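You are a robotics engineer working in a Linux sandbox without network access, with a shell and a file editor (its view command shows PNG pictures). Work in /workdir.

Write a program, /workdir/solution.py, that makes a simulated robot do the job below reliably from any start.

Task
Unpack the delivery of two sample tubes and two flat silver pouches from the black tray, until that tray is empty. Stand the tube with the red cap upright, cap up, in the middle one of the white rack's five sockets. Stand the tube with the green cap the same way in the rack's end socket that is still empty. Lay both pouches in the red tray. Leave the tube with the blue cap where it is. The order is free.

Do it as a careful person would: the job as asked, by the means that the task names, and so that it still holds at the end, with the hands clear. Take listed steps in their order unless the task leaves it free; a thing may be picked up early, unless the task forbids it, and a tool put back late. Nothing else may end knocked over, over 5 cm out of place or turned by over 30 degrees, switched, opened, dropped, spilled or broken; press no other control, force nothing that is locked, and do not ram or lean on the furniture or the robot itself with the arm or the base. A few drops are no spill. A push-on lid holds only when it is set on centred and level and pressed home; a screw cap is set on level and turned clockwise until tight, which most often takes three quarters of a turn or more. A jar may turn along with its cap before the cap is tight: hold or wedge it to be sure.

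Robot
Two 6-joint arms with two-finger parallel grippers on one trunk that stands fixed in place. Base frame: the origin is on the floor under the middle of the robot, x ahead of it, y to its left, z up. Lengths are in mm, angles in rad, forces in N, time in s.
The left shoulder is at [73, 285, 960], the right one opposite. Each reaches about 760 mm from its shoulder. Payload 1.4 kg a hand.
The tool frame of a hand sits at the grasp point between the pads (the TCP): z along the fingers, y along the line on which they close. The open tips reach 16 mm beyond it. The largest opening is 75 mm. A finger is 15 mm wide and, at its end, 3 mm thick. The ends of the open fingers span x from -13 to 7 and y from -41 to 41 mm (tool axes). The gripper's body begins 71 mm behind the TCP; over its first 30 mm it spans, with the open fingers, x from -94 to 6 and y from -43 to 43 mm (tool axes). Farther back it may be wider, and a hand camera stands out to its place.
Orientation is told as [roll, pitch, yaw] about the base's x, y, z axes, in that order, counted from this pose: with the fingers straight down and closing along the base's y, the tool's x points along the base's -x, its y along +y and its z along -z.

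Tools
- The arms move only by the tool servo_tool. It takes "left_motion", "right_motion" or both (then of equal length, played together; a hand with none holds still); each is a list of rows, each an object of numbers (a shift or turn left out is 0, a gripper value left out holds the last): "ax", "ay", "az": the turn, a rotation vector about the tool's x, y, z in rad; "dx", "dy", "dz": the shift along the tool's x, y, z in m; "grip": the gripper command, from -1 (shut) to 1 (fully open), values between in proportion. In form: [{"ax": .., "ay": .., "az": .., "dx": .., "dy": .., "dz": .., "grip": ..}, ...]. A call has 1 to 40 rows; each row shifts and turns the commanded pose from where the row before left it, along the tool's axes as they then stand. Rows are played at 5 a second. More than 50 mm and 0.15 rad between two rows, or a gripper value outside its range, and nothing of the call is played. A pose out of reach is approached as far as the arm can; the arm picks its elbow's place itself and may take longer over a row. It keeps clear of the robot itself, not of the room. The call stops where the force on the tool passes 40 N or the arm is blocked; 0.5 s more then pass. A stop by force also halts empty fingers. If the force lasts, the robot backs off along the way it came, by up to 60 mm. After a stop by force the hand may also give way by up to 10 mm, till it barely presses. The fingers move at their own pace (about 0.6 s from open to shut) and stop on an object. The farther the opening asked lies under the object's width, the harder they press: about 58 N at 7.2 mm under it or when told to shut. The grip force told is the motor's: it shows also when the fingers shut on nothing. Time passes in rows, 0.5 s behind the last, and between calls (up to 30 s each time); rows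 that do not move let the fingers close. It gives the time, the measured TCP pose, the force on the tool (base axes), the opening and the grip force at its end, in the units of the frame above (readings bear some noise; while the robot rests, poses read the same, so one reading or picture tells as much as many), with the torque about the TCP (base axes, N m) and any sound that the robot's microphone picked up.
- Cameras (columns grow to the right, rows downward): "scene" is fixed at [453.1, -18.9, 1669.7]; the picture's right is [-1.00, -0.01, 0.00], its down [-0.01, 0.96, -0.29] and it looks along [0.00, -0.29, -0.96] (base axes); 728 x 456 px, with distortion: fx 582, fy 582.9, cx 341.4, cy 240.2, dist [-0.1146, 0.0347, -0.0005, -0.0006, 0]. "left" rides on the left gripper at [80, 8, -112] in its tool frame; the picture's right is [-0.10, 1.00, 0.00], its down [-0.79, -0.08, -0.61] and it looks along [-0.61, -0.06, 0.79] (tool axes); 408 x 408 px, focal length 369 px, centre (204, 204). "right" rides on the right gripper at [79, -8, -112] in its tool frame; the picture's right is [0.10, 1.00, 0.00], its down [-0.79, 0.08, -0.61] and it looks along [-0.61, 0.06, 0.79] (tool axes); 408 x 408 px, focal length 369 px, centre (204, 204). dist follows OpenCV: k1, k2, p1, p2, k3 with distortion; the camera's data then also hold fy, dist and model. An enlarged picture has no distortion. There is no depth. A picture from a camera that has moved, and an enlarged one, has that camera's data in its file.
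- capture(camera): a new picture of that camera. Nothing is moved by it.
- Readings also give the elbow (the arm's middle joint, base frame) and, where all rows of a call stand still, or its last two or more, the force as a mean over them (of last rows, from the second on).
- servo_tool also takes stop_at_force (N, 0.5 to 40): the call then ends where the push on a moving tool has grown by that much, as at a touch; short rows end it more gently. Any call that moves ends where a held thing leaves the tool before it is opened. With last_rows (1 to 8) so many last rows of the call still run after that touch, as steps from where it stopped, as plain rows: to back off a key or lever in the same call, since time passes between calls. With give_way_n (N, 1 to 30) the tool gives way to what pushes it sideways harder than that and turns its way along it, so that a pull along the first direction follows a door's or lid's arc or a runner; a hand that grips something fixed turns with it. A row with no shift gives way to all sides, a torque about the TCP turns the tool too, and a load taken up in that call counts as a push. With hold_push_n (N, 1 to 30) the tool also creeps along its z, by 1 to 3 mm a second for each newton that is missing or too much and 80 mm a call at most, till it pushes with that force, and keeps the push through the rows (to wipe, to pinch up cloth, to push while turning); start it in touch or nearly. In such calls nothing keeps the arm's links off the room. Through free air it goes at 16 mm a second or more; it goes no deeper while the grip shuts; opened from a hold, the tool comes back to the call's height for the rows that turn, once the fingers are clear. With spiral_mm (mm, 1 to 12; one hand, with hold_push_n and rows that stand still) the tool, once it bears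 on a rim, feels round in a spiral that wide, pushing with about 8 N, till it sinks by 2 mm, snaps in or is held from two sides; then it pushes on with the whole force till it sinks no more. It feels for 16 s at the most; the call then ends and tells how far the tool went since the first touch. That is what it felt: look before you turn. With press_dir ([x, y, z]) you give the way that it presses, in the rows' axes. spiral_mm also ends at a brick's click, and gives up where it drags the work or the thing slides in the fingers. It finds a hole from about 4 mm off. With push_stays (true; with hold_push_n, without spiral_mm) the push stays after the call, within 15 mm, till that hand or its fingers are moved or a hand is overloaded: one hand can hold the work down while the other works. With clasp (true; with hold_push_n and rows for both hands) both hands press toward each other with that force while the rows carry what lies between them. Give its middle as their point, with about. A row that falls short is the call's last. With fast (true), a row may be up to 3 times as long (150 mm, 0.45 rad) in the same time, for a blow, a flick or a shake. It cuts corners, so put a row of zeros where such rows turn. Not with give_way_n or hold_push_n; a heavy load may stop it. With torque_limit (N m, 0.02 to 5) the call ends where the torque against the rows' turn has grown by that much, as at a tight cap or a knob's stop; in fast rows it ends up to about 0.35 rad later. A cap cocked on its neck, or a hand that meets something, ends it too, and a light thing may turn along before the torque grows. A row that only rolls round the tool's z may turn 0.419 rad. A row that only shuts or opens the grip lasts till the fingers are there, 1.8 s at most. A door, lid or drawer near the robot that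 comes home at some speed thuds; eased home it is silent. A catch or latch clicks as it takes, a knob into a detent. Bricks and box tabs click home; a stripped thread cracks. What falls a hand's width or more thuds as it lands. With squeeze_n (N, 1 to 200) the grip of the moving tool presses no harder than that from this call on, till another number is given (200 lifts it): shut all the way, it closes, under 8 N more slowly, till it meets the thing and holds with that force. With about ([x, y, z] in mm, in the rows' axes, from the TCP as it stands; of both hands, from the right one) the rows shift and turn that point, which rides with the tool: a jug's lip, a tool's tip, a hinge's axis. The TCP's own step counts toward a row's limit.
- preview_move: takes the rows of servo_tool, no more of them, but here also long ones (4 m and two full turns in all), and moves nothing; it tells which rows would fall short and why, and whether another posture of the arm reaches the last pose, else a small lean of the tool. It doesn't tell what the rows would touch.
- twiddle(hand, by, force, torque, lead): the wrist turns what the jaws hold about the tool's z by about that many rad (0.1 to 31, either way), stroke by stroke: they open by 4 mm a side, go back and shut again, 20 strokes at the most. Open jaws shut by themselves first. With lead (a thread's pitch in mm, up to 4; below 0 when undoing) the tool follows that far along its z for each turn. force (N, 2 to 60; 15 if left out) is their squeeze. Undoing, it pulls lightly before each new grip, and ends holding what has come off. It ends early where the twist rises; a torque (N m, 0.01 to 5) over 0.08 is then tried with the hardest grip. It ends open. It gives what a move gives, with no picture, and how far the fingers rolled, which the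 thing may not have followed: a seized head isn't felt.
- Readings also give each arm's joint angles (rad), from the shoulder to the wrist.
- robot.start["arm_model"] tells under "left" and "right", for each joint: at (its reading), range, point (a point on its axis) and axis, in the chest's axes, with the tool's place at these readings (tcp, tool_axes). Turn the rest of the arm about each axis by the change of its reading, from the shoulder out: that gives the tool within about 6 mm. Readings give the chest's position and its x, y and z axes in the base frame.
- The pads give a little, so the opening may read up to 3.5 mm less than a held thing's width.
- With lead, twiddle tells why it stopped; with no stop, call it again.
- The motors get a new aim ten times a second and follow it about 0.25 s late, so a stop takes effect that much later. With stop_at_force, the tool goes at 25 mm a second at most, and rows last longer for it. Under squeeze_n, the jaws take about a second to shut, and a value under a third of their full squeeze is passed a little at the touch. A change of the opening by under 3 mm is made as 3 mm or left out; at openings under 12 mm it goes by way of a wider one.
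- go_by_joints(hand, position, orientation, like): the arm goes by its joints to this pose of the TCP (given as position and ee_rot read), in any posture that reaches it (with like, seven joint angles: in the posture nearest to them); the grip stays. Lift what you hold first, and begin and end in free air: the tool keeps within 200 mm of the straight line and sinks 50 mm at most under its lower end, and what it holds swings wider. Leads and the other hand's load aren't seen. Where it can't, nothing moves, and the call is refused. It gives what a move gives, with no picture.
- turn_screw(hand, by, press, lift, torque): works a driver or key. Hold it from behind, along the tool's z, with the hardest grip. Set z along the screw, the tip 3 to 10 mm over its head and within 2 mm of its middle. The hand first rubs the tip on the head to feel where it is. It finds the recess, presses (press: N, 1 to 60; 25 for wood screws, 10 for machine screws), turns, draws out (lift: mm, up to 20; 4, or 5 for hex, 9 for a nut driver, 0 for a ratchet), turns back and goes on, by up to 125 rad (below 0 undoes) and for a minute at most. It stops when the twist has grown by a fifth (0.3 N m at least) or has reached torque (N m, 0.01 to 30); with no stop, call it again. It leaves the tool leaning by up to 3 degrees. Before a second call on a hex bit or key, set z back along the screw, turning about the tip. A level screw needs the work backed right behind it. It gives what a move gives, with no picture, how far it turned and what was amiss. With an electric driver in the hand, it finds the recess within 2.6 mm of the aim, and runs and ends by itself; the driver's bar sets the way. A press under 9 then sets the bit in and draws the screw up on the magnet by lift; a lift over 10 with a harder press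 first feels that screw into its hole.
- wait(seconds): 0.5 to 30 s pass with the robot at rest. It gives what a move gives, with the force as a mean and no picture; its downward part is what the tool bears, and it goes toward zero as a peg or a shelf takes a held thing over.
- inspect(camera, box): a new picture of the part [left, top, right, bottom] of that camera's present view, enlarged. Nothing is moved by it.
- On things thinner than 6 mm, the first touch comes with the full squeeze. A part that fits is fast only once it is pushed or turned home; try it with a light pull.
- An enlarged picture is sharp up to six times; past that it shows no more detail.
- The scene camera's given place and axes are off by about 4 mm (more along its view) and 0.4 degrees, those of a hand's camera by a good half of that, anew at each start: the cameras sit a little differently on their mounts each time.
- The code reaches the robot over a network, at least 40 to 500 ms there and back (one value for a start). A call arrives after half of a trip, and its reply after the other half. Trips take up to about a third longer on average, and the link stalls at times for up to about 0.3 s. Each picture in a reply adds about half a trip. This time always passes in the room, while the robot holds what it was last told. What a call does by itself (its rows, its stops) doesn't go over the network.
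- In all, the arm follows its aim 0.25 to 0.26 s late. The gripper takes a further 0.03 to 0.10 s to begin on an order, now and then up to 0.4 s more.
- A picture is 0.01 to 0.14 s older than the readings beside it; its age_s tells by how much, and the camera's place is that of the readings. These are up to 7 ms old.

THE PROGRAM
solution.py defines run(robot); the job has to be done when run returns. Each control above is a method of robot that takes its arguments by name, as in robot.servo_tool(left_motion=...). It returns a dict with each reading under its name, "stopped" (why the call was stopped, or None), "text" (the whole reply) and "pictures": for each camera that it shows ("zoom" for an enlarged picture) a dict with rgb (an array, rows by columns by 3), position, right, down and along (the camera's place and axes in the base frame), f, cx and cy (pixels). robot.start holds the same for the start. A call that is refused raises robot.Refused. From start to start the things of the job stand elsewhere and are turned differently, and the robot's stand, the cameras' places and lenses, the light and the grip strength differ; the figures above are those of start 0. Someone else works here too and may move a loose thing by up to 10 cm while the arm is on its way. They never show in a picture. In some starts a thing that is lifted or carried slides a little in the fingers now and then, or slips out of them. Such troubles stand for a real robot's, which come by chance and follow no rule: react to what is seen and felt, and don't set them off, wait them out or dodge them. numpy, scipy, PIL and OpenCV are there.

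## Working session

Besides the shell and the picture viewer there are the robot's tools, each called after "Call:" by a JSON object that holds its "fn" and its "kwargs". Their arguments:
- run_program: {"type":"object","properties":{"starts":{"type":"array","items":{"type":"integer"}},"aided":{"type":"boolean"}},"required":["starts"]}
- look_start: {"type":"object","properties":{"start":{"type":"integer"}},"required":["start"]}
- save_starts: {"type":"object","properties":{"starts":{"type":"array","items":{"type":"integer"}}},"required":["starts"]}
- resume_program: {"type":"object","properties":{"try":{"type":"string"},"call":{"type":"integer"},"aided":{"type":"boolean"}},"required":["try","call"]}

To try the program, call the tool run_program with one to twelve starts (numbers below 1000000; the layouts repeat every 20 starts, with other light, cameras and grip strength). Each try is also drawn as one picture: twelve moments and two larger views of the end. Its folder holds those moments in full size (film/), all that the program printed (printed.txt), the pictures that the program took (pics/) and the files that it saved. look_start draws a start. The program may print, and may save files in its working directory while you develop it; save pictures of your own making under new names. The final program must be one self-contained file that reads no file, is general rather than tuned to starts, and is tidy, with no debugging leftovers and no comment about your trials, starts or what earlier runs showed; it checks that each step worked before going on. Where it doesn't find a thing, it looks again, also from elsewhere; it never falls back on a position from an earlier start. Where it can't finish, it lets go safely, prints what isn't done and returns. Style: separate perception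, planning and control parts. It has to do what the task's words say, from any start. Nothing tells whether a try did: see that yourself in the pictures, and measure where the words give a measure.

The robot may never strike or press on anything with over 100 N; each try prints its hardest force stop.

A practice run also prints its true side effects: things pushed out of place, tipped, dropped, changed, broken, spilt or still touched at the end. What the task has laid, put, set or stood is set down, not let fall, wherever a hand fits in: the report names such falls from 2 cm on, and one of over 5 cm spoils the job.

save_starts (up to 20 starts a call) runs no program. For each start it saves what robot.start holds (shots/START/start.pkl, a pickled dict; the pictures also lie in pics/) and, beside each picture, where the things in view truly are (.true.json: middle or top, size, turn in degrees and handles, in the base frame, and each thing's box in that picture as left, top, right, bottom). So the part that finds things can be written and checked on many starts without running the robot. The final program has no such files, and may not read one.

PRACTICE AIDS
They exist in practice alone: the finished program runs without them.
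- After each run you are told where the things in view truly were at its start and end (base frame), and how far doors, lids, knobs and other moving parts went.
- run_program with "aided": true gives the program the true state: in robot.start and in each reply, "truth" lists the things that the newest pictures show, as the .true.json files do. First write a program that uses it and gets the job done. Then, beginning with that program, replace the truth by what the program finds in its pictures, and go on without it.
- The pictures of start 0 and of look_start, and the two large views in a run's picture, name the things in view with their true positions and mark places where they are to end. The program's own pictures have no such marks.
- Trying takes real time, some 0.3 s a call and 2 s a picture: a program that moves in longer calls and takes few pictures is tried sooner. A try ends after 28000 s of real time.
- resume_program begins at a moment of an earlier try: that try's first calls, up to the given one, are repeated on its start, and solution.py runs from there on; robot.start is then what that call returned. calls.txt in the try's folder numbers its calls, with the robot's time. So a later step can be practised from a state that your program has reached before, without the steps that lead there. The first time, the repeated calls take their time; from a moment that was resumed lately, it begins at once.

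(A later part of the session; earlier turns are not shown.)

```bash
cd /workdir; cat src/3_plan.py src/4_control.py
```

```text
# ----------------------------------------------------------------------------
# Planning
# ----------------------------------------------------------------------------

FINGERTIPS = np.array([-3.0, 0.0, 16.0])
FULL_OPENING = 75.0


def hand_pose(point, heading, tilt, bank=0.0):
    """The hand at a point, its fingers leaning by tilt toward heading and by bank to its left."""
    return Pose(np.array(point, float),
                turn(UP * heading) @ turn([bank, 0, 0]) @ turn([0, -tilt, 0]) @ FINGERS_DOWN)


class Reach:
    """The kinematics of one arm."""
    LIMIT_MARGIN, LEAST_ELBOW, EASY_ELBOW = 0.07, 0.45, 0.8

    def __init__(self, start, side):
        model = start["arm_model"][side]
        chest = Pose(np.array(start["chest position"], float), np.array(start["chest axes"], float).T)
        self.joints = [i for i, axis in enumerate(model["axis"]) if np.linalg.norm(axis) > 0.5]
        self.home = np.array(model["at"])[self.joints]
        self.points = chest.outer(np.array(model["point"])[self.joints])
        self.axes = unit(np.array(model["axis"])[self.joints] @ chest.R.T)
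        self.tool = chest * Pose(np.array(model["tcp"], float),
                                 turn(turn_vector(np.array(model["tool_axes"], float).T)))
        self.limits = np.array(model["range"])[self.joints] + [self.LIMIT_MARGIN, -self.LIMIT_MARGIN]
        self.limits[2, 0] = self.LEAST_ELBOW
        self.shoulder = self.points[0]

    def outward(self, point):
        return bearing(point - self.shoulder)

    def forward(self, angles):
        """The tool's pose and the Jacobian."""
        link, points, axes = Pose(np.zeros(3)), [], []
        for point, axis, angle in zip(self.points, self.axes, angles - self.home):
            points.append(link.outer(point))
            axes.append(link.R @ axis)
            turned = turn(axis * angle)
            link = link * Pose(point - turned @ point, turned)
        tool, axes = link * self.tool, np.array(axes)
        return tool, np.vstack([np.cross(axes, tool.p - np.array(points)).T, axes.T])

    def solve(self, pose, angles=None):
        """Joint angles that reach the pose well within the limits, or None."""
        angles = np.clip(self.home if angles is None else angles, *self.limits.T)
        scale, last = np.array([1, 1, 1, 200, 200, 200]), np.inf
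        for _ in range(40):
            tool, jacobian = self.forward(angles)
            error = np.r_[pose.p - tool.p, turn_vector(pose.R @ tool.R.T)] * scale
            size = np.linalg.norm(error)
            if size < 0.3:
                return angles
            if abs(last - size) < 0.01:
                break
            jacobian, last = jacobian * scale[:, None], size
            step = np.linalg.solve(jacobian.T @ jacobian + 25 * np.eye(6), jacobian.T @ error)
            angles = np.clip(angles + step * min(1, 0.5 / np.abs(step).max()), *self.limits.T)
        return None

    def between(self, start, end):
        """Poses from start to end, 20 mm or less apart, with all joints turning evenly."""
        first = self.solve(start)
        last = self.solve(end)
        if first is None or last is None:
            return None
        steps = 2 + int(np.abs(last - first).max() / 0.03)
        inner = [self.forward(angles)[0] for angles in np.linspace(first, last, steps)[1:-1]]
        return [start] + inner + [end]

    def comfortable(self, pose):
        """Whether the pose is reached with room to spare for corrections."""
        angles = self.solve(pose)
        return (angles is not None and angles[2] > self.EASY_ELBOW
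                and np.minimum(angles - self.limits[:, 0], self.limits[:, 1] - angles).min() > 0.06)


def hand_spheres(opening):
    """Balls (x, y, z, radius in the tool's frame) that together cover the hand."""
    finger = [(-8, 2, 13, 3), (2, 2, 13, 3), (-3, 2, 1, 8), (-6, 4, -14, 10), (-12, 6, -32, 14),
              (-24, 6, -52, 20)]
    fingers = [(x, side * (opening / 2 + y), z, radius) for x, y, z, radius in finger for side in (-1, 1)]
    body = [(x, y, -90, 22) for x in (-76, -44, -12) for y in (-34, 0, 34)]
    camera_and_wrist = [(84, -8, -120, 26), (45, -4, -125, 16), (-44, 0, -135, 40), (-60, 0, -180, 55),
                        (-44, 0, -240, 45)]
    return np.array(fingers + body + camera_and_wrist, float)


def tube_spheres(tube):
    return np.array([[*tube.outer(UP * z), CAP_RADIUS] for z in np.linspace(10, TUBE_LENGTH - 8, 7)])


def pouch_spheres(pouch):
    """Balls that cover a pouch as it hangs from the fingers."""
    return np.array([[*pouch.outer([x, 0, -22]), 36] for x in (-40, 0, 40)])


class Room:
    """What the hand and its load have to keep clear of."""

    def __init__(self, bench, fixtures, tubes):
        self.bench, self.fixtures = bench, fixtures
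        self.balls = np.vstack([np.zeros((0, 4))] + [tube_spheres(tube) for tube in tubes])

    def on_floor(self, point):
        return on_floor(point, self.bench, self.fixtures)

    def gap(self, pose, spheres):
        """The least distance between anything and balls that ride with this pose."""
        centres = pose.outer(spheres[:, :3])
        distances = [centres[:, 2] - self.bench]
        distances += [FIXTURES[name].distance(at.inner(centres)) for name, at in self.fixtures.items()]
        distances += [np.linalg.norm(centres - ball[:3], axis=1) - ball[3] for ball in self.balls]
        return float((np.min(distances, axis=0) - spheres[:, 3]).min())

    def way_gap(self, poses, spheres):
        gaps = []
        for a, b in zip(poses, poses[1:]):
            steps = 2 + int(np.linalg.norm(b.p - a.p) / 10 + a.angle_to(b) / 0.08)
            gaps += [self.gap(a.toward(b, share), spheres) for share in np.linspace(0, 1, steps)]
        return min(gaps)


HEADING_OFFSETS = np.array([0, -12, 12, -25, 25, -40, 40, -55, 55, -75, 75]) * DEG
TUBE_OPENING, CAP_DEPTH = 50.0, 6.0
LAYING_OPENING = 62.0
EASY_RADIUS = 440.0


def folded_hand(reach, heading, radius, rise):
    """The hand drawn in toward its shoulder."""
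    return hand_pose(reach.shoulder + level(heading) * radius + UP * rise, heading, 8 * DEG)


def fingertips(hand):
    """The spot between the fingertips' lowest corners."""
    return hand.outer(FINGERTIPS) - UP * 5 * abs(hand.R[2, 0])


def hand_on_tube(foot, heading, tilt):
    """The hand round the cap of an upright tube."""
    hand = hand_pose(foot + UP * CAP_MIDDLE, heading, tilt)
    return hand.shifted(hand.axis * CAP_DEPTH)


def hand_for_upright(held, foot, heading):
    """The hand that holds its tube upright with the foot at this place."""
    hand = hand_pose(foot, heading, 0.0)
    turned = swing(hand.R @ held.axis, UP) @ hand.R
    return Pose(foot - turned @ held.p, turned)


def hand_on_spot(spot, heading, tilt, bank=0.0):
    """The hand with its fingertips level with a spot, one on either side of it."""
    hand = hand_pose(spot, heading, tilt, bank)
    return hand.shifted(hand.p - fingertips(hand))


class Planner:
    """Chooses hand poses that the arm reaches and that touch nothing else."""

    def __init__(self, reach, error):
        self.reach, self.error = reach, error

    def reaches(self, *poses):
        return all(self.reach.comfortable(self.error.read(pose)) for pose in poses)

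    def just_reaches(self, *poses):
        return all(self.reach.solve(self.error.read(pose)) is not None for pose in poses)

    def upright_heading(self, room, hand_at, foot, rise, at_a_stretch=False):
        """A heading with which hand_at(foot, heading) can come down from rise above, or None."""
        demands = [(10, self.reaches), (3, self.reaches)] + [(3, self.just_reaches)] * at_a_stretch
        for least_gap, reaches in demands:
            for heading in self.reach.outward(foot) + HEADING_OFFSETS:
                hand = hand_at(foot, heading)
                above = hand.shifted(UP * rise)
                if (room.way_gap([above, hand], hand_spheres(TUBE_OPENING)) > least_gap
                        and reaches(above, hand)):
                    return heading
        return None

    def tube_grasp(self, room, foot, goal):
        """Heading and tilt with which a standing tube can be taken and stood at goal."""
        for tilt in np.arange(16, 47, 3) * DEG:
            def hand_at(place, heading):
                return hand_on_tube(place, heading, tilt)
            if self.upright_heading(room, hand_at, goal, 55) is not None:
                heading = self.upright_heading(room, hand_at, foot, 55)
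                if heading is not None:
                    return heading, tilt
        return None

    def standing_spot(self, room, held, pouches):
        """A free spot on the black tray's floor to stand a held tube on, and the heading for it."""
        tray = room.fixtures["black tray"]
        steps = np.arange(-100, 101, 25)
        spots = [tray.outer([x, y, Tray.FLOOR]) for x in steps for y in steps]
        spots = [spot for spot in spots
                 if all(inset(*pouch.pose.inner(spot)[:2], *POUCH_HALF) < -28 for pouch in pouches)
                 and room.gap(Pose(spot), np.array([[0, 0, 70, 0]])) > 45]
        for spot in sorted(spots, key=lambda spot: abs(apart(spot, self.reach.shoulder) - EASY_RADIUS)):
            heading = self.upright_heading(room, lambda foot, h: hand_for_upright(held, foot, h), spot, 45)
            if heading is not None:
                return spot, heading
        return None

    def comes_down(self, room, hand, openings, least_gap):
        """Whether the hand can come down here from above and bring its fingers to each opening."""
        low, above = hand.shifted(UP * 6), hand.shifted(UP * 45)
        return (all(room.gap(low, hand_spheres(opening)) > least_gap for opening in openings)
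                and room.way_gap([above, low], hand_spheres(openings[0])) > least_gap
                and self.reaches(hand, above))

    def pinch(self, room, pouch):
        """The hand that pinches a pouch, best at its middle and square to its length; and its opening."""
        outward = self.reach.outward(pouch.pose.p)
        angles = []
        for skew in np.arange(0, 360, 10) * DEG:
            heading = pouch.pose.yaw + skew
            off = abs(wrap(heading - outward))
            for tilt in np.arange(0, 41, 2) * DEG:
                cost = abs(wrap(skew, np.pi)) + 0.3 * tilt + 2 * max(tilt - 22 * DEG, 0) + 0.05 * off
                if off < 105 * DEG:
                    angles.append((cost, heading, tilt))
        steps = np.arange(-45, 46, 15)
        spots = [pouch.pose.outer([x, y, 0]) for x in steps for y in steps[1:-1]]
        grips = [(apart(spot, pouch.pose.p) + FULL_OPENING - opening, opening, tuple(spot))
                 for spot in spots for opening in (FULL_OPENING, 50.0)
                 if pouch_share(pouch.spots_near(spot, 20)) > 0.05 or apart(spot, pouch.pose.p) < 1]
        for _, opening, spot in sorted(grips):
            for _, heading, tilt in sorted(angles):
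                hand = hand_on_spot(room.on_floor(spot), heading, tilt)
                if self.comes_down(room, hand, (opening, opening / 2, 0), 2):
                    return hand, opening
        return None

    def laying(self, room, side, held):
        """The hand that lays a pouch along one side of the red tray, nearly level."""
        tray = room.fixtures["red tray"]
        outward = self.reach.outward(tray.p)
        level_hand = Pose(np.zeros(3), held.R.T)
        twist = bearing(np.cross(level_hand.R[:, 1], UP))
        level_tilt = np.arcsin(level_hand.axis @ level(twist))
        ahead = level_hand.outer(held.p - FINGERTIPS) @ level(twist)
        choices = []
        for aligned in tray.yaw + twist + np.array([0, np.pi]):
            for skew in np.arange(-30, 31, 10) * DEG:
                off = abs(wrap(aligned + skew - outward))
                for tilt in np.arange(-12, 37, 4) * DEG:
                    for bank in np.arange(-15, 16, 5) * DEG:
                        cost = abs(skew) + 0.7 * abs(tilt - level_tilt) + 1.5 * abs(bank) + 0.03 * off
                        if off < 105 * DEG:
                            choices += [(cost - 0.012 * step, step, aligned + skew, tilt, bank)
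                                        for step in (24, 16, 6)]
        for _, step, heading, tilt, bank in sorted(choices):
            spot = tray.outer([0, side * step, Tray.FLOOR]) - level(heading) * np.clip(ahead, -20, 20)
            hand = hand_on_spot(spot, heading, tilt, bank)
            if self.comes_down(room, hand.shifted(UP * 6), [LAYING_OPENING], 0):
                return hand
        return None

    def raised(self, pose, z):
        """The pose at another height, leaning outward as far as the arm needs for that."""
        outward = self.reach.outward(pose.p)
        for angle in np.arange(0, 45, 5) * DEG:
            leaning = Pose(pose.at_height(z).p, turn(level(outward - np.pi / 2) * angle) @ pose.R)
            if self.reach.solve(self.error.read(leaning)) is not None:
                return leaning
        return None

    def leg(self, start, end):
        """Closely spaced poses from start to end, along a way that the arm can follow."""
        poses = self.reach.between(self.error.read(start), self.error.read(end))
        return [self.error.true(pose) for pose in poses] if poses else [start, end]

    def way(self, room, start, end, spheres):
        """Legs from start to end that rise as far as needed to keep clear."""
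        needed = min(room.gap(start, spheres), room.gap(end, spheres), 14) - 2
        best = [self.leg(start, end)]
        widest = room.way_gap(best[0], spheres)
        for z in max(start.p[2], end.p[2]) + np.arange(0, 130, 15):
            stops = [start, self.raised(start, z), self.raised(end, z), end]
            if widest >= needed or None in stops:
                break
            legs = [self.leg(a, b) for a, b in zip(stops, stops[1:]) if np.linalg.norm(b.p - a.p) > 1]
            gap = min(room.way_gap(leg, spheres) for leg in legs)
            if gap > widest:
                best, widest = legs, gap
        return best
# ----------------------------------------------------------------------------
# Control
# ----------------------------------------------------------------------------

class Trouble(Exception):
    """A step didn't work out."""


class Arm:
    """Moves one hand through true poses and keeps track of the commanded one."""

    def __init__(self, robot, side):
        self.robot, self.side = robot, side
        self.reply = robot.start
        self.reach = Reach(robot.start, side)
        self.error = HandError()
        self.aim = self.reading
        self.asked_opening = min(self.opening, FULL_OPENING)

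    def _value(self, name):
        return self.reply[f"{self.side}_{name}"]

    @property
    def reading(self):
        roll, pitch, yaw = self._value("ee_rot")
        return Pose(np.array(self._value("position"), float),
                    turn(UP * yaw) @ turn([0, pitch, 0]) @ turn([roll, 0, 0]) @ FINGERS_DOWN)

    @property
    def pose(self):
        return self.error.true(self.reading)

    @property
    def target(self):
        return self.error.true(self.aim)

    @property
    def opening(self):
        return float(self._value("gripper_width"))

    def _rows(self, aims, openings):
        """The rows for these aims; a step that is too long for one row is divided."""
        rows, before = [], self.aim
        for aim, opening in zip(aims, openings):
            parts = 1 + int(max(np.linalg.norm(aim.p - before.p) / 48, before.angle_to(aim) / 0.145))
            poses = [before.toward(aim, part / parts) for part in range(parts + 1)]
            for a, b in zip(poses, poses[1:]):
                step = a.inverse() * b
                values = np.r_[step.p / 1000, turn_vector(step.R), 2 * opening / FULL_OPENING - 1]
                rows.append(dict(zip(("dx", "dy", "dz", "ax", "ay", "az", "grip"), map(float, values))))
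            before = aim
        return rows

    def play(self, aims, openings, **options):
        """Command a row for each aim; gives the reason if the robot stopped early.

        A soft load comes and goes between the pads, so the rows go on where it is reported to
        have left; the caller checks the hold afterwards.
        """
        while len(aims):
            count = min(len(aims), 34)
            rows = self._rows(aims[:count], openings[:count])
            self.reply = self.robot.servo_tool(**{f"{self.side}_motion": rows}, **options)
            stop = self.reply["stopped"] or ("out of reach" if "out of reach" in self.reply["text"] else None)
            self.aim = self.reading if stop else aims[count - 1]
            if stop and "left the tool" not in stop:
                return stop
            if stop:
                gaps = [np.linalg.norm(aim.p - self.aim.p) + 200 * aim.angle_to(self.aim)
                        + abs(opening - self.opening) for aim, opening in zip(aims[:count], openings)]
                count = 1 + int(np.argmin(gaps))
                if count == len(aims) > 1:
                    count -= 1
            self.asked_opening = float(openings[count - 1])
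            aims, openings = aims[count:], openings[count:]
        return None

    def follow(self, legs, pace=30.0, opening=None, **options):
        """Go along each leg, a list of poses, by about pace mm a row, and come to rest."""
        aims = []
        for leg in legs:
            poses = [aims[-1] if aims else self.aim] + [self.error.read(pose) for pose in leg]
            marks = np.cumsum([0] + [max(np.linalg.norm(b.p - a.p) / pace, a.angle_to(b) / 0.1, 1e-6)
                                     for a, b in zip(poses, poses[1:])])
            rows = int(np.ceil(marks[-1] + 0.5))
            shares = np.arange(1, rows + 1) / rows
            shares -= 0.35 * np.sin(2 * np.pi * shares) / (2 * np.pi)
            for place in np.interp(shares * marks[-1], marks, np.arange(len(poses))):
                before = min(int(place), len(poses) - 2)
                aims.append(poses[before].toward(poses[before + 1], place - before))
        aims.append(aims[-1])
        return self.play(aims, [self.asked_opening if opening is None else opening] * len(aims), **options)

    def move(self, *poses, **options):
        """Go through the poses in straight lines."""
        return self.follow([[pose] for pose in poses], **options)

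    def led(self, pose):
        """The command that brings the hand to this pose if it goes on trailing as it does now."""
        here, target = self.pose, self.target
        return Pose(pose.p + target.p - here.p, target.R @ here.R.T @ pose.R)

    def grip(self, opening, rows=3, **options):
        openings = np.linspace(min(self.opening, FULL_OPENING), opening, rows + 1)[1:]
        return self.play([self.aim] * (rows + 1), list(openings) + [opening], **options)
```

```bash
cd /workdir; cat src/5_job.py
```

```text
# ----------------------------------------------------------------------------
# The job
# ----------------------------------------------------------------------------

SOCKETS = {"green": 2, "red": 0}


def note(*items, **named): pass
class Skill:
    """What all the handling steps share."""

    def __init__(self, arm, lookout, planner):
        self.arm, self.lookout, self.planner = arm, lookout, planner

    def room(self, without=None):
        lookout = self.lookout
        return Room(lookout.bench, lookout.fixtures, [t for c, t in lookout.tubes.items() if c != without])

    def go(self, *poses, **options):
        stop = self.arm.move(*poses, **options)
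        if stop:
            raise Trouble(stop)

    def travel(self, goal, load=np.zeros((0, 4)), **options):
        """Go to the goal round whatever is in the way of the hand and the balls of its load."""
        spheres = np.vstack([hand_spheres(max(self.arm.opening, options.get("opening", 0))), load])
        stop = self.arm.follow(self.planner.way(self.room(), self.arm.target, goal, spheres), **options)
        if stop:
            raise Trouble(stop)

    def rise(self, height, pace=20):
        """Go straight up until the fingertips are this far over the bench."""
        hand = self.arm.target
        missing = self.lookout.bench + height - fingertips(hand)[2]
        if missing > 0:
            top = self.planner.raised(hand, hand.p[2] + missing) or hand.shifted(UP * missing)
            self.arm.follow([self.planner.leg(hand, top)], pace=pace)


class TubeSkill(Skill):
    """Takes a tube by its cap and stands it in the rack."""
    FEELERS = [(0, 0), (0, 0), (-2.5, 0), (2.5, 0), (0, 2), (0, -2)]

    def __init__(self, colour, *parts):
        super().__init__(*parts)
        self.colour, self.held = colour, None
        self.name = f"the tube with the {colour} cap"

    def done(self):
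        lookout = self.lookout
        return (self.colour in lookout.tubes and "rack" in lookout.fixtures and lookout.free_end is not None
                and apart(lookout.tubes[self.colour].p, lookout.socket(SOCKETS[self.colour])) < 13)

    def possible(self):
        lookout = self.lookout
        return self.colour in lookout.tubes and "rack" in lookout.fixtures and lookout.free_end is not None

    def see_standing(self):
        view, _, _ = self.lookout.glance()
        tube = self.lookout.standing_tube(view, self.colour)
        if tube is None or apart(tube.p, self.lookout.tubes[self.colour].p) > 12:
            raise Trouble(f"{self.name} isn't where it was expected")
        self.lookout.tubes[self.colour] = tube
        return tube

    def see_held(self, fresh=False):
        """Renew the tube's pose in the hand; gives how well the fixtures fit."""
        view, tool, seen = self.lookout.glance(self.held.outer(TUBE.hull))
        self.held = fit_held_tube(view, self.colour, tool, self.held, fresh) if self.arm.opening > 15 else None
        if self.held is None:
            raise Trouble(f"{self.name} isn't in the hand")
        note("held", held=self.held)
        return seen

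    def see_mouth(self):
        """The middle of the mouth of the tube's socket."""
        rack, share, _ = self.see_held()["rack"]
        if share < 0.55:
            raise Trouble("the rack isn't where it stood")
        self.lookout.fixtures["rack"] = rack
        return self.lookout.socket(SOCKETS[self.colour]) + UP * SOCKET_DEPTH

    def take(self):
        arm, lookout = self.arm, self.lookout
        tube = lookout.tubes[self.colour]
        plan = self.planner.tube_grasp(self.room(without=self.colour), tube.p,
                                       lookout.socket(SOCKETS[self.colour]))
        if plan is None:
            raise Trouble(f"there is no way to grip {self.name}")
        heading, tilt = plan
        note("plan", heading=heading / DEG, tilt=tilt / DEG)
        self.travel(hand_on_tube(tube.p + UP * 50 - level(heading) * 25, heading, tilt), opening=FULL_OPENING)
        grasp = hand_on_tube(self.see_standing().p, heading, tilt)
        self.go(grasp.shifted(UP * 35), grasp.shifted(UP * 6), pace=15, opening=TUBE_OPENING)
        grasp = hand_on_tube(self.see_standing().p, heading, tilt)
        self.go(arm.led(grasp.shifted(UP * 1.5)), pace=8)
        arm.grip(0, squeeze_n=25)
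        self.held = arm.pose.inverse() * lookout.tubes.pop(self.colour)
        self.see_held(fresh=True)

    def lift(self):
        """Raise the tube's foot above the rack's top."""
        missing = self.lookout.bench + RACK.height + 22 - (self.arm.target * self.held).p[2]
        if missing > 0:
            self.go(self.arm.target.shifted(UP * missing), pace=15)

    def deliver(self):
        arm = self.arm
        socket = self.lookout.socket(SOCKETS[self.colour])
        mouth = socket + UP * SOCKET_DEPTH
        heading = self.planner.upright_heading(
            self.room(), lambda foot, h: hand_for_upright(self.held, foot, h), socket, 55, at_a_stretch=True)
        if heading is None:
            raise Trouble(f"there is no way to the socket for {self.name}")

        def over(height):
            return hand_for_upright(self.held, mouth + UP * height, heading)

        def foot():
            return (arm.pose * self.held).p - mouth

        self.lift()
        aside = level(heading + np.sign(wrap(bearing(arm.pose.p - mouth) - heading)) * 145 * DEG) * 45
        self.travel(over(22).shifted(aside), tube_spheres(self.held), pace=22)
        for ahead, left in self.FEELERS:
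            feeler = turn(UP * heading) @ [ahead, left, 0]
            mouth = self.see_mouth() + feeler
            self.go(over(30), over(7), pace=12)
            mouth = self.see_mouth() + feeler
            note("high", foot())
            self.go(arm.led(over(min(5, foot()[2] - 3))), pace=5)
            note("over", foot())
            self.go(arm.led(over(-14)), pace=6)
            note("in", foot())
            if foot()[2] < -7:
                break
            self.go(over(30), pace=10)
        else:
            raise Trouble(f"{self.name} won't go into its socket")
        self.go(arm.led(over(-SOCKET_DEPTH - 1)), pace=8)
        note("down", foot())
        if foot()[2] > 8 - SOCKET_DEPTH:
            raise Trouble(f"{self.name} doesn't reach the socket's floor")
        self.release(mouth - UP * SOCKET_DEPTH, heading)

    def release(self, foot, heading):
        """Let go of the standing tube, back off and see that it stays."""
        self.arm.grip(TUBE_OPENING - 5, rows=4)
        self.held = None
        self.lookout.tubes[self.colour] = Pose(foot)
        hand = self.arm.target
        self.go(hand.shifted(UP * 30), hand.shifted(UP * 60 - level(heading) * 15), pace=20)
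        self.see_standing()

    def withdraw(self):
        """Hold the tube over the black tray, out of the scene camera's way."""
        self.lift()
        self.see_held()
        spot, heading = self.free_spot()
        self.travel(hand_for_upright(self.held, spot + UP * 45, heading), tube_spheres(self.held), pace=22)
        return spot, heading

    def free_spot(self):
        plan = self.planner.standing_spot(self.room(), self.held, self.lookout.pouches)
        if plan is None:
            raise Trouble(f"there is no free spot for {self.name}")
        return plan

    def put_back(self):
        """Stand the tube on the black tray's floor."""
        spot, heading = self.withdraw()
        self.see_held(fresh=True)
        self.go(hand_for_upright(self.held, spot + UP * 8, heading), pace=12)
        self.go(self.arm.led(hand_for_upright(self.held, spot - UP * 4, heading)), pace=5)
        self.release(spot, heading)


class PouchSkill(Skill):
    """Pinches up a pouch and lays it in the red tray."""
    name = "the pouches"
    CARRY_HEIGHT, PINCH_FORCE, CARRY_FORCE, MOST_RELAYS = 160.0, 10, 20, 2

    def __init__(self, *parts):
        super().__init__(*parts)
        self.held = self.source = None
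        self.tried, self.relays = [], 0

    def done(self):
        lookout = self.lookout
        return lookout.arrivals >= POUCH_COUNT and not lookout.pouches and lookout.overhang() is None

    def possible(self):
        lookout = self.lookout
        return "red tray" in lookout.fixtures and bool(
            lookout.pouches or (self.relays < self.MOST_RELAYS and lookout.overhang()))

    def tries(self, pouch):
        return sum(apart(place, pouch.pose.p) < 20 for place in self.tried)

    def choose(self):
        """The next pouch. A folded one may lie on top of the other, so it goes first."""
        if not self.lookout.pouches:
            self.relays += 1
            return self.lookout.overhang()
        return min(self.lookout.pouches,
                   key=lambda p: (self.tries(p), p.flat, apart(p.pose.p, self.arm.reach.shoulder)))

    def see_lying(self, pouch):
        """See that the pouch is still there, unless the scene camera has just confirmed that."""
        view, _, _ = self.lookout.glance()
        pixels = view.project(pouch.spots)
        pixels = pixels[view.sees(pixels)]
        evidence = view.sample(foil(view, self.lookout.fixtures), pixels[None]) if len(pixels) else np.ones(1)
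        note("pouch", was=pouch.pose, seen=len(pixels) / len(pouch.spots), share=(evidence > 0).mean())
        if (evidence > 0).mean() < 0.6 and self.tries(pouch) < 2:
            raise Trouble("the pouch isn't where it lay")

    def holding(self):
        return self.arm.opening > 1.2

    def check_hold(self):
        if not self.holding():
            raise Trouble("the fingers have no hold of the pouch")

    def press(self, hand):
        """Press the fingertips into a pouch until they sink no more.

        The soft arm slides outward under a push, so the push leans inward.
        """
        arm = self.arm
        push = -UP - 0.4 * level(arm.reach.outward(hand.p))
        self.go(hand.shifted(UP * 12), pace=10)
        self.go(arm.led(hand.shifted(-UP * 3)), pace=4)
        for _ in range(4):
            height = arm.pose.p[2]
            note("pressed", arm.pose.p - hand.p)
            self.go(arm.target.shifted(push * 3), pace=4)
            if height - arm.pose.p[2] < 1 and arm.pose.p[2] - arm.target.p[2] > 12:
                break
        note("pressed", arm.pose.p - hand.p)

    def take(self):
        arm, pouch = self.arm, self.choose()
        self.tried.append(pouch.pose.p)
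        plan = self.planner.pinch(self.room(), pouch)
        if plan is None:
            raise Trouble("there is no way to pinch the pouch")
        hand, opening = plan
        note("pinch", hand=hand, tilt=lean(-hand.axis) / DEG)
        back = level(arm.reach.outward(hand.p)) * 20
        self.travel(hand.shifted(UP * 58 - back), opening=opening)
        self.see_lying(pouch)
        self.go(hand.shifted(UP * 40), pace=15)
        self.press(hand)
        arm.grip(0.6 * opening, rows=5, squeeze_n=self.PINCH_FORCE)
        arm.grip(14, rows=5)
        arm.grip(0, rows=2)
        note("closed", arm.pose.p - hand.p)
        self.held, self.source = arm.pose.inverse() * pouch.pose, hand
        self.check_hold()
        self.go(hand.shifted(UP * 45), pace=8, squeeze_n=self.CARRY_FORCE)

    def see_tray(self):
        self.check_hold()
        bulk = self.held.outer(block((-75, -45, -25), (75, 45, 35)))
        _, _, seen = self.lookout.glance(bulk)
        _, share, count = seen["red tray"]
        if count > 10 and share < 0.5:
            raise Trouble("the red tray isn't where it stood")

    def deliver(self):
        self.check_hold()
        lookout = self.lookout
        tray, load = lookout.fixtures["red tray"], lookout.foil_in_tray
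        laden = pouch_share(load) > 0.1
        side = -tray.inner(load.mean(0))[1] if laden else tray.inner(self.arm.reach.shoulder)[1]
        hand = self.planner.laying(self.room(), np.copysign(1, side), self.held)
        above = hand and self.planner.raised(hand, hand.p[2] + self.CARRY_HEIGHT)
        if above is None:
            raise Trouble("there is no way into the red tray")
        note("lay", hand=hand, tilt=lean(-hand.axis) / DEG)
        self.rise(self.CARRY_HEIGHT, pace=14)
        self.check_hold()
        self.travel(above, pouch_spheres(self.held), pace=22)
        self.see_tray()
        self.go(hand.shifted(UP * 65), pace=15)
        self.see_tray()
        self.set_down(hand.shifted(UP * (6 if laden else 0)), LAYING_OPENING)

    def set_down(self, hand, opening):
        """Bring the pouch down on its ground and spread it by opening the fingers.

        Fingers that feel empty may still hold some foil, so they too open low. Foil may also
        cling to a fingertip; shutting and opening again, just above the pouch, strips it off.
        """
        arm = self.arm
        self.go(hand.shifted(UP * 40), pace=12)
        if self.holding():
            self.go(hand.shifted(UP * 25), pace=10)
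            self.go(arm.led(hand.shifted(UP * 10)), pace=5)
        note("laid", arm.pose.p - hand.p)
        arm.grip(opening, rows=10)
        self.held = None
        self.go(hand.shifted(UP * 45), pace=8)
        self.rise(85, pace=15)
        arm.grip(0)
        arm.grip(FULL_OPENING, rows=2)

    def withdraw(self):
        """Hold the pouch over the place that it came from, out of the scene camera's way."""
        if apart(self.arm.target.p, self.source.p) > 30:
            self.rise(self.CARRY_HEIGHT, pace=14)
            self.travel(self.planner.raised(self.source, self.source.p[2] + self.CARRY_HEIGHT)
                        or self.source.shifted(UP * 45), pouch_spheres(self.held), pace=22)

    def put_back(self):
        self.withdraw()
        self.set_down(self.source, FULL_OPENING)


class Job(Skill):
    """Chooses the next step from what the pictures show, until nothing is left to do."""
    MOST_FAILURES = 6

    def __init__(self, robot):
        arm = Arm(robot, "right")
        parts = arm, Lookout(robot, arm), Planner(arm.reach, arm.error)
        super().__init__(*parts)
        self.idle = Arm(robot, "left")
        self.setbacks = (Trouble, robot.Refused)
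        self.tasks = [TubeSkill(colour, *parts) for colour in SOCKETS] + [PouchSkill(*parts)]

    def park(self, heading=-50 * DEG):
        pose = folded_hand(self.arm.reach, heading, 225, 70)
        if self.lookout.bench is None:
            self.arm.move(pose, pace=34, opening=FULL_OPENING)
        else:
            self.travel(pose, pace=34, opening=FULL_OPENING)

    def look_round(self):
        self.park()
        self.lookout.survey()

    def find_hand(self):
        """Learn the hand's true pose from a look at the rack and both trays."""
        rack = self.lookout.fixtures["rack"]
        heading = self.arm.reach.outward(rack.p)
        self.travel(hand_pose(rack.p - level(heading) * 90 + UP * 180, heading, 12 * DEG))
        self.lookout.glance()

    def carry_out(self, task):
        if self.arm.error.seen_at is None:
            self.find_hand()
        task.take()
        try:
            task.deliver()
        except self.setbacks as setback:
            if task.held is None:
                raise
            print(f"Looking again: {setback}")
            note("TROUBLE", setback)
            task.withdraw()
            self.lookout.find_fixtures(self.lookout.scene(), FIXTURES)
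            task.deliver()

    def let_go(self, task):
        """Set down whatever the hand still holds, and lift the hand clear."""
        try:
            if task.held is not None:
                task.put_back()
        except self.setbacks as setback:
            print(f"While letting go: {setback}")
            note("TROUBLE", setback)
        task.held = None
        self.arm.grip(max(self.arm.asked_opening, TUBE_OPENING - 5))
        self.rise(110)

    def run(self):
        if self.idle.pose.p[1] < 150:
            self.idle.move(folded_hand(self.idle.reach, -65 * DEG, 240, 90))
        self.look_round()
        turns = {task: self.MOST_FAILURES + 2 for task in self.tasks}
        while True:
            task = next((t for t in self.tasks if turns[t] and not t.done() and t.possible()), None)
            if task is None:
                break
            turns[task] -= 1
            try:
                self.carry_out(task)
            except self.setbacks as setback:
                print(f"Starting afresh: {setback}")
                note("TROUBLE", setback)
                self.let_go(task)
            self.look_round()
        left = [task.name for task in self.tasks if not task.done()]
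        print("Not in place: " + ", ".join(left) if left else "All is unpacked.")


def run(robot):
    Job(robot).run()
```

```bash
cd /workdir; cat /tmp/fallen.py; echo ------; cat /tmp/t8.py; echo -----; cat dev/debug.py dev/lib.py dev/p9.py dev/which.py dev/sl.sh dev/caps.py; cat /tmp/t4.py
```

```text
def clearance(points, bench, fixtures):
    """How far each point is from the bench, the rack and the trays' walls."""
    return np.min([points[:, 2] - bench]
                  + [FIXTURES[name].distance(pose.inner(points)) for name, pose in fixtures.items()], axis=0)


def fit_cap(view, colour, tube, rise=1.0):
    """The tube shifted so that its cap fits the picture, and the share of its outline that fits."""
    to_camera = view.pose.inverse()
    size = CAP_RADIUS * view.focal[0] / view.pose.inner(tube.outer(UP * CAP_MIDDLE))[2]
    fit = fit_shapes(view, [CAPS[colour]], lambda x: [to_camera * Pose(x, tube.R)], tube.p,
                     spread(10, 10, rise), (max(4, int(size / 2)), 4, 3, 3))
    return Pose(fit.x, tube.R), (fit.shares[0] if fit.sought[0] > 20 else 0.0)


def crossing(eyes, points):
    """The point nearest to all the lines from eye to point, and its distance from the farthest."""
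    rays = unit(points - eyes)
    across = np.eye(3) - rays[:, :, None] * rays[:, None, :]
    point = np.linalg.lstsq(across.sum(0), np.einsum("nij,nj->i", across, eyes), rcond=None)[0]
    return point, np.linalg.norm(np.einsum("nij,nj->ni", across, point - eyes), axis=1).max()


def locate_cap(views, sightings):
    """The middle of a cap, from the points that it may cover in each view; None if they disagree."""
    seen = [(view.pose.p, points) for view, points in zip(views, sightings) if points]
    for count in range(len(seen), 1, -1):
        point, miss = min((crossing(np.array([eye for eye, _ in chosen]), np.array(points))
                           for chosen in itertools.combinations(seen, count)
                           for points in itertools.product(*[points for _, points in chosen])),
                          key=lambda found: found[1])
        if miss < 9:
            return point
    return None


def outline_steps(view, image, shape, pose, width):
    """The image's steps from outside to inside along a shape's outline; 0 where that isn't seen."""
    points, outward, _ = shape.edges(pose.inner(view.pose.p))
    pixels = view.project(pose.outer([points - width * outward, points + width * outward]))
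    inner, outer = view.sample(image, pixels) if len(points) else np.zeros((2, 0, 3))
    return (np.clip(inner - outer, -0.4, 0.4).T * view.sees(pixels).all(0)).T


def likeness(view, colour, tube):
    """How much a picture looks like a tube in this pose."""
    cap = outline_steps(view, view.channel(colour), CAPS[colour], tube, 1.5)
    parts = [*np.split(outline_steps(view, view.log, FILLING_SIDES, tube, 3.0), 2),
             outline_steps(view, view.log, FILLING_END, tube, 2.0)]
    left, right, end = (np.linalg.norm(part.sum(0)) / max(len(part), 1) for part in parts)
    return W[0] * cap.mean() + W[1] * min(left, right) + W[2] * end + W[3]*(left+right)


def find_tube(views, colour, sightings, bench, fixtures):
    cap = locate_cap(views, sightings)
    if cap is None:
        return None
    lowest = on_floor(cap, bench, fixtures) + UP * CAP_RADIUS
    if cap[2] < lowest[2] + 14:
        cap = lowest
    axes = [np.cos(rise) * level(angle) + np.sin(rise) * UP for rise in np.arange(-30, 71, 6) * DEG
            for angle in np.linspace(0, 2 * np.pi, int(72 * np.cos(rise)), endpoint=False)]
    body = np.arange(8, 70, 10)[:, None]
    for _ in range(2):
        resting = [axis for axis in axes
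                   if 5 < clearance(cap - (CAP_MIDDLE - body) * axis, bench, fixtures).min() < 17]
        tubes = [Pose(cap - axis * CAP_MIDDLE, swing(UP, axis)) for axis in resting + [UP]]
        tube = max(tubes, key=lambda t: sum(likeness(view, colour, t) for view in views))
        fits = [fit_cap(view, colour, tube) for view in views]
        cap = np.median([fitted.outer(UP * CAP_MIDDLE) for fitted, share in fits if share > 0.4] + [cap], axis=0)
    return Pose(cap - tube.axis * CAP_MIDDLE, tube.R)
------
import itertools
exec(open('/workdir/dev/lib.py').read())
def note(*a,**k): pass
exec(open('/tmp/fallen.py').read())
data=pickle.load(open('/tmp/fallen.pkl','rb')); ims=[]
for W in eval(sys.argv[1]):
  out=[]
  for d in data:
    t=d['truth']; c=np.array(t['centre'])+d['off']; views=d['views']
    for v in views: v.log=np.log(v.rgb+12)
    for colour in ('red','green'):
        sg=[cap_blobs(v,colour,d['bench']+45, v.silhouette(d['fixtures']['red tray'].outer(RED_TRAY.hull),3) if colour=='red' else None)[:3] for v in views]
        cap=locate_cap(views,sg)
        if cap is None or np.linalg.norm(cap-c)>50: continue
        t0=time.time()
        best=find_tube(views,colour,sg,d['bench'],d['fixtures'])
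        e=best.outer(UP*42.5)-c
        out.append(f"{d['s']}.{d['k']}:{np.linalg.norm(e):.0f}/{lean(best.axis)/DEG-t['tilt']:.0f}")
  print(W,' '.join(out),round(time.time()-t0,1))
-----


# ---- development logging (not part of the final file) ----
import pickle, time, traceback
np.set_printoptions(precision=1, suppress=True, linewidth=250)
_log = open('log.txt', 'w')
_state = {'clock': 0, 'n': 0}
def _fmt(v):
    if isinstance(v, Pose): return f'<{v.p} yaw{v.yaw/DEG:.1f} z{np.round(v.axis*57.3,1)}>'
    if isinstance(v, dict): return '{' + ', '.join(f'{k}:{_fmt(x)}' for k, x in v.items()) + '}'
    if isinstance(v, (list, tuple)): return '(' + ', '.join(_fmt(x) for x in v) + ')'
    if isinstance(v, (float, np.floating)): return f'{v:.2f}'
    if isinstance(v, np.ndarray) and v.size and np.abs(v).max() <= 1: return str(np.round(v, 2).tolist())
    return str(v)
def note(*items, **named):
    _log.write(f"[{_state['clock']:.0f}s #{_state['n']}] " + ' '.join([_fmt(i) for i in items] + [f'{k}={_fmt(v)}' for k, v in named.items()]) + '\n'); _log.flush()
_calls = []
_known = []
def _changes(truth):
    for t in truth:
        if 'centre' not in t or not any(k in t['name'] for k in ('suspension', 'pouch', 'tray', 'rack')) or 'socket' in t['name']: continue
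        key = np.r_[t['centre'], t.get('tilt', 0) or 0]
        if not any(n == t['name'] and np.abs(key - k).max() < 2.5 for n, k in _known):
            _known.append((t['name'], key))
            if _state['n'] > 3: note('      TRUE', t['name'], t['centre'], 'size', t.get('size'), 'yaw', t.get('yaw'), 'tilt', t.get('tilt'), t.get('foot_top_z'))
class _Spy:
    def __init__(self, robot): self._r = robot; self.start = robot.start; self.Refused = robot.Refused; self.truth = robot.start.get('truth'); _calls.append(('start', {}, robot.start))
    def __getattr__(self, name):
        f = getattr(self._r, name)
        def call(**kw):
            r = f(**kw); _state['n'] += 1; _state['clock'] = r.get('clock', _state['clock'])
            _calls.append((name, kw, r))
            if r.get('truth'):
                self.truth = r['truth']
                if name == 'capture': _changes(r['truth'])
            return r
        return call
_play = Arm.play
def _logged_play(self, aims, openings=None, **options):
    stop = _play(self, aims, openings, **options)
    t, p = self.target, self.pose
    note('   mv', self.side[0], len(aims), 'aim', t.p, 'off', p.p - t.p, 'tilt', lean(-p.axis) / DEG, 'F', np.array(self._value('wrist_force')), 'w', self.opening, 'g', self._value('grasp_force'), stop or '',
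         *[l[:90] for l in self.reply['text'].split('\n') if 'sound' in l or 'heard' in l])
    return stop
Arm.play = _logged_play
_run = run
def run(robot):
    try:
        _run(_Spy(robot))
    except Exception:
        note(traceback.format_exc()); raise
    finally:
        pickle.dump(_calls, open('calls.pkl', 'wb'))
import glob, os, pickle, json, sys, time
from PIL import Image
for _f in sorted(glob.glob('/workdir/src/*.py')): exec(compile(open(_f).read(),_f,'exec'))
np.set_printoptions(precision=2, suppress=True, linewidth=200)
def load(png):
    d=json.load(open(png[:-4]+'.json')); d['rgb']=np.array(Image.open(png).convert('RGB')); return d
def save(p,a): Image.fromarray(np.clip(a,0,255).astype('u1')).save(p)
NAMES={'tube rack':'rack','accessory tray':'black tray','tested tray':'red tray'}
def true_fix(st):
    return {NAMES[t['name']]:Pose.flat(*t['centre'][:2],740,t['yaw']*DEG) for t in json.load(open(f'/workdir/shots/{st}/pics/000_scene.true.json'))['things'] if t['name'] in NAMES}
def start(st): return pickle.load(open(f'/workdir/shots/{st}/start.pkl','rb'))
STARTS=[i for i in range(20) if i!=11]
def overlay(view,items,s=2):
    im=cv2.resize(view.rgb.clip(0,255).astype('u1'),None,fx=s,fy=s,interpolation=cv2.INTER_CUBIC)
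    for shape,pose in items:
        P=pose.outer(shape.edges(pose.inner(view.pose.p))[0])
        for u in view.project(P): cv2.circle(im,tuple((u*s-.5).round().astype(int).tolist()),1,(255,255,0),-1)
    return im
class Replay:
    """Feeds the recorded replies of a run back."""
    def __init__(self, run):
        self.calls = pickle.load(open(f'/workdir/runs/{run}/calls.pkl','rb')); self.start = self.calls[0][2]; self.i = 0
    def __getattr__(self, name):
        def call(**kw):
            self.i += 1; assert self.calls[self.i][0] == name, (self.i, name, self.calls[self.i][0]); return self.calls[self.i][2]
        return call
def glances(run):
    """Replays the looks of a run: yields (index, view, tool, seen, lookout, truth)."""
    r = Replay(run); arm = Arm(r,'right'); lk = Lookout(r,arm)
    for i,(name,kw,rep) in enumerate(r.calls):
        if i == 0: continue
        if name == 'capture':
            r.i = i-1
            if kw['camera']=='scene':
                if lk.bench is None: lk.survey()
            else:
                v,tool,seen = lk.glance(); yield i,v,tool,seen,lk,rep.get('truth')
        elif 'right_position' in rep: arm.reply = rep
def run(robot):
    st = which(robot); rng = np.random.default_rng(st)
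    job = Job(robot); arm, lk = job.arm, job.lookout; job.robot = robot
    if job.idle.pose.p[1] < 150: job.idle.move(folded_hand(job.idle.reach, -65 * DEG, 240, 90))
    job.look_round(); job.find_hand()
    for sk in job.tasks[:2]:
        try:
            if sk.colour not in lk.tubes: continue
            sk.take()
            socket = lk.socket(SOCKETS[sk.colour]); mouth = socket + UP * SOCKET_DEPTH
            heading = job.planner.upright_heading(sk.room(), lambda foot, h: hand_for_upright(sk.held, foot, h), socket, 55, at_a_stretch=True)
            sk.lift()
            aside = level(heading + np.sign(wrap(bearing(arm.pose.p - mouth) - heading)) * 145 * DEG) * 45
            a, b, c = arm.target, hand_for_upright(sk.held, mouth + UP * 22, heading).shifted(aside), hand_for_upright(sk.held, mouth + UP * 30, heading)
            s = rng.uniform(0.1, 1.25); note('DROP', sk.colour, s)
            poses = [a.toward(b, u) for u in np.linspace(0, 1, 9)[1:]] + [b.toward(c, u) for u in (.33, .66, 1)]
            k = int(s * 8)
            arm.play([arm.error.read(p) for p in poses], [0 if i < k else 34 for i in range(len(poses))])
            sk.held = None
        except Trouble as t:
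            note('TROUBLE', t)
        arm.grip(50); job.rise(140); job.look_round()
    ts = [t for t in robot.truth if t['name'] == 'suspension tube']
    note('TUBES', ts)
    for t in ts:
        p = np.array(t['centre'], float)
        if apart(p, lk.socket(-2)) < 10 or p[2] < 735: continue
        for dh in (0, rng.choice([-45, 45])):
            h = arm.reach.outward(p) + dh * DEG
            pose = job.planner.raised(hand_pose(p - level(h) * 15, h, 8 * DEG), lk.bench + 135)
            if pose is None: continue
            job.travel(pose, opening=75); lk.glance()
_CAMS = {0: [453, -19, 1670], 1: [613, -207, 1674], 2: [639, 86, 1974], 3: [434, -368, 1707], 4: [630, -484, 1657], 5: [433, -478, 1680], 6: [343, 21, 1881], 7: [445, -408, 1681], 8: [400, 33, 1653], 9: [547, 16, 1654], 10: [818, 82, 1846], 12: [592, 20, 1641], 13: [465, -469, 1686], 14: [331, 57, 1885], 15: [580, -273, 1684], 16: [649, 72, 1980], 17: [466, -424, 1673], 18: [565, -206, 2033], 19: [461, -338, 1709]}
def which(robot):
    p = np.array(robot.start['pictures']['scene']['position'])
    return min(_CAMS, key=lambda k: np.linalg.norm(p - _CAMS[k]))
#!/bin/bash
# short log
for r in "$@"; do echo == $r; python3 - $r <<'Q'
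import sys,re
L=open(f'/workdir/runs/{sys.argv[1]}/log.txt').read().split('\n'); out=''; last=''
for l in L:
    b=l.split('] ',1)[-1].strip(); n=re.search(r'#(\d+)',l); n=n[1] if n else ''
    if b.startswith(('pinch','plan')): out+=f'\n#{n} '
    if b.startswith('mv'):
        m=re.search(r'off \[(.*?)\].*F \[(.*?)\] w (\S+) g (\S+)(.*)',b); last=f'w{float(m[3]):.0f} o{float(m[1].replace(","," ").split()[-1]):.0f}'
        if m[5].strip(): out+=' !'+m[5].strip()[:50]
    elif b.startswith(('closed','laid')): out+=f' |#{n} '+b+' '+last
    elif b.startswith('pressed'): out+=' p'+b.strip(']').replace(',',' ').split()[-1]
    elif b.startswith('TRUE') and 'pouch' in b: out+=' | '+re.sub(r'TRUE (\w+ )?(\w+) (\(.*?\)).*',r'T\3',b).replace('.00','')
    elif b.startswith('TRUE') and 'tube' not in b or b.startswith('TRUE tube'): out+=' | '+b[:60]
    elif b.startswith('pouch'): out+=' | '+b.split('> ')[-1]
    elif b.startswith('cling'): out+=' '+b
    elif b.startswith(('pinch','lay')): out+=' | '+b.split()[0]+' '+b.split('tilt=')[-1]
    elif b.startswith('slid'): out+=' s'+b.split('x=')[1].replace(',',' ').strip('[]').split()[-1]
    elif b.startswith('swung'): out+=' SW'+b.split('r=')[1]
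    elif b.startswith('in ['): out+=' |'+b
    elif b.startswith('tubes='): out+=f' |#{n} SURVEY '+re.sub(r' z\[.*?\]','',b.split('pouches=')[1])
    elif b.startswith(('TROUBLE','Traceback')): out+=f' |#{n} '+b
print(re.sub(' +',' ',out))
Q
done
import sys,pickle,numpy as np,cv2
from PIL import Image
# caps.py cols scale run:a-b[:cam] ...
cols=int(sys.argv[1]); sc=float(sys.argv[2]); ims=[]; S=int(408*sc)
exec(open('/workdir/dev/lib.py').read())
for spec in sys.argv[3:]:
    run,rng,*cam=spec.split(':'); c=pickle.load(open(f'/workdir/runs/{run}/calls.pkl','rb'))
    idx=[i for part in rng.split(',') for i in range(int(part.split('-')[0]),min(len(c)-1,int(part.split('-')[-1]))+1)]
    for i in idx:
        n,kw,r=c[i]
        if n not in('capture','inspect') or (cam and kw['camera']!=cam[0]): continue
        p=list(r['pictures'].values())[0]; im=np.asarray(p['rgb'])
        if n=='capture' and kw['camera']=='scene':
            b=true_fix(int(run.split('start')[1])%20)['black tray'].p if int(run.split('start')[1])%20!=11 else np.array([515,-500,0])
            pl=Plan(View(p),750,((b[0]-300,b[1]-160),(b[0]+300,b[1]+460)),600/S); im=pl.redraw(im)[::-1]
        im=cv2.resize(np.ascontiguousarray(im).clip(0,255).astype('u1'),(S,S),interpolation=cv2.INTER_AREA); cv2.putText(im,f"{run.split('start')[1]}#{i}",(3,14),0,.5,(255,255,0)); ims.append(im)
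while len(ims)%cols: ims.append(ims[0]*0)
save('/tmp/m.png',np.vstack([np.hstack(ims[i:i+cols]) for i in range(0,len(ims),cols)]))
exec(open('/workdir/dev/lib.py').read())
def note(*a,**k): pass
ims=[]
for run in sys.argv[1:]:
    run,*only=run.split(':')
    c=pickle.load(open(f'/workdir/runs/{run}/calls.pkl','rb')); r=Replay(run); lk=Lookout(r,Arm(r,'right'))
    idx=[k for k,x in enumerate(c) if x[0]=='capture' and x[1]['camera']=='scene']
    for i in ([idx[0]]+[int(o) for o in only[0].split(',')] if only else [idx[0],idx[-1]]):
        v=View(c[i][2]['pictures']['scene']); lk.scene=lambda: v; lk.survey()
        b=lk.fixtures['black tray'].p; pl=Plan(v,lk.bench+12,((b[0]-200,b[1]-170),(b[0]+200,b[1]+480)),2)
        im=(pl.redraw(v.rgb)*1.2).clip(0,255).astype('u1').copy()
        def draw(spots,col):
            m=np.zeros(im.shape[:2],'u1')
            for p in spots: cv2.circle(m,(int((p[0]-pl.x[0,0])/2),int((p[1]-pl.y[0,0])/2)),1,1,-1)
            cv2.drawContours(im,cv2.findContours(m,cv2.RETR_EXTERNAL,cv2.CHAIN_APPROX_NONE)[0],-1,col,1)
        for p in lk.pouches+[o for o in [lk.overhang()] if o]:
            draw(p.spots,(0,255,0)); a,b2=[tuple(int(t) for t in ((q[0]-pl.x[0,0])/2,(q[1]-pl.y[0,0])/2)) for q in p.pose.outer([[-20,0,0],[20,0,0]])]; cv2.line(im,a,b2,(255,0,255),2)
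        draw(lk.foil_in_tray,(0,255,255))
        im=im[::-1][:324,:200].copy(); cv2.putText(im,f'{run[-2:]}#{i} a{lk.arrivals}',(3,14),0,.45,(255,255,0))
        print(run,i,[(p.pose.p[:2].round(),round(pouch_share(p.spots),2)) for p in lk.pouches],round(pouch_share(lk.foil_in_tray),2))
        if i!=idx[0] or not only: ims.append(im)
while len(ims)%9: ims.append(ims[0]*0)
save('/tmp/m.png',np.vstack([np.hstack(ims[i:i+9]) for i in range(0,len(ims),9)]))
```

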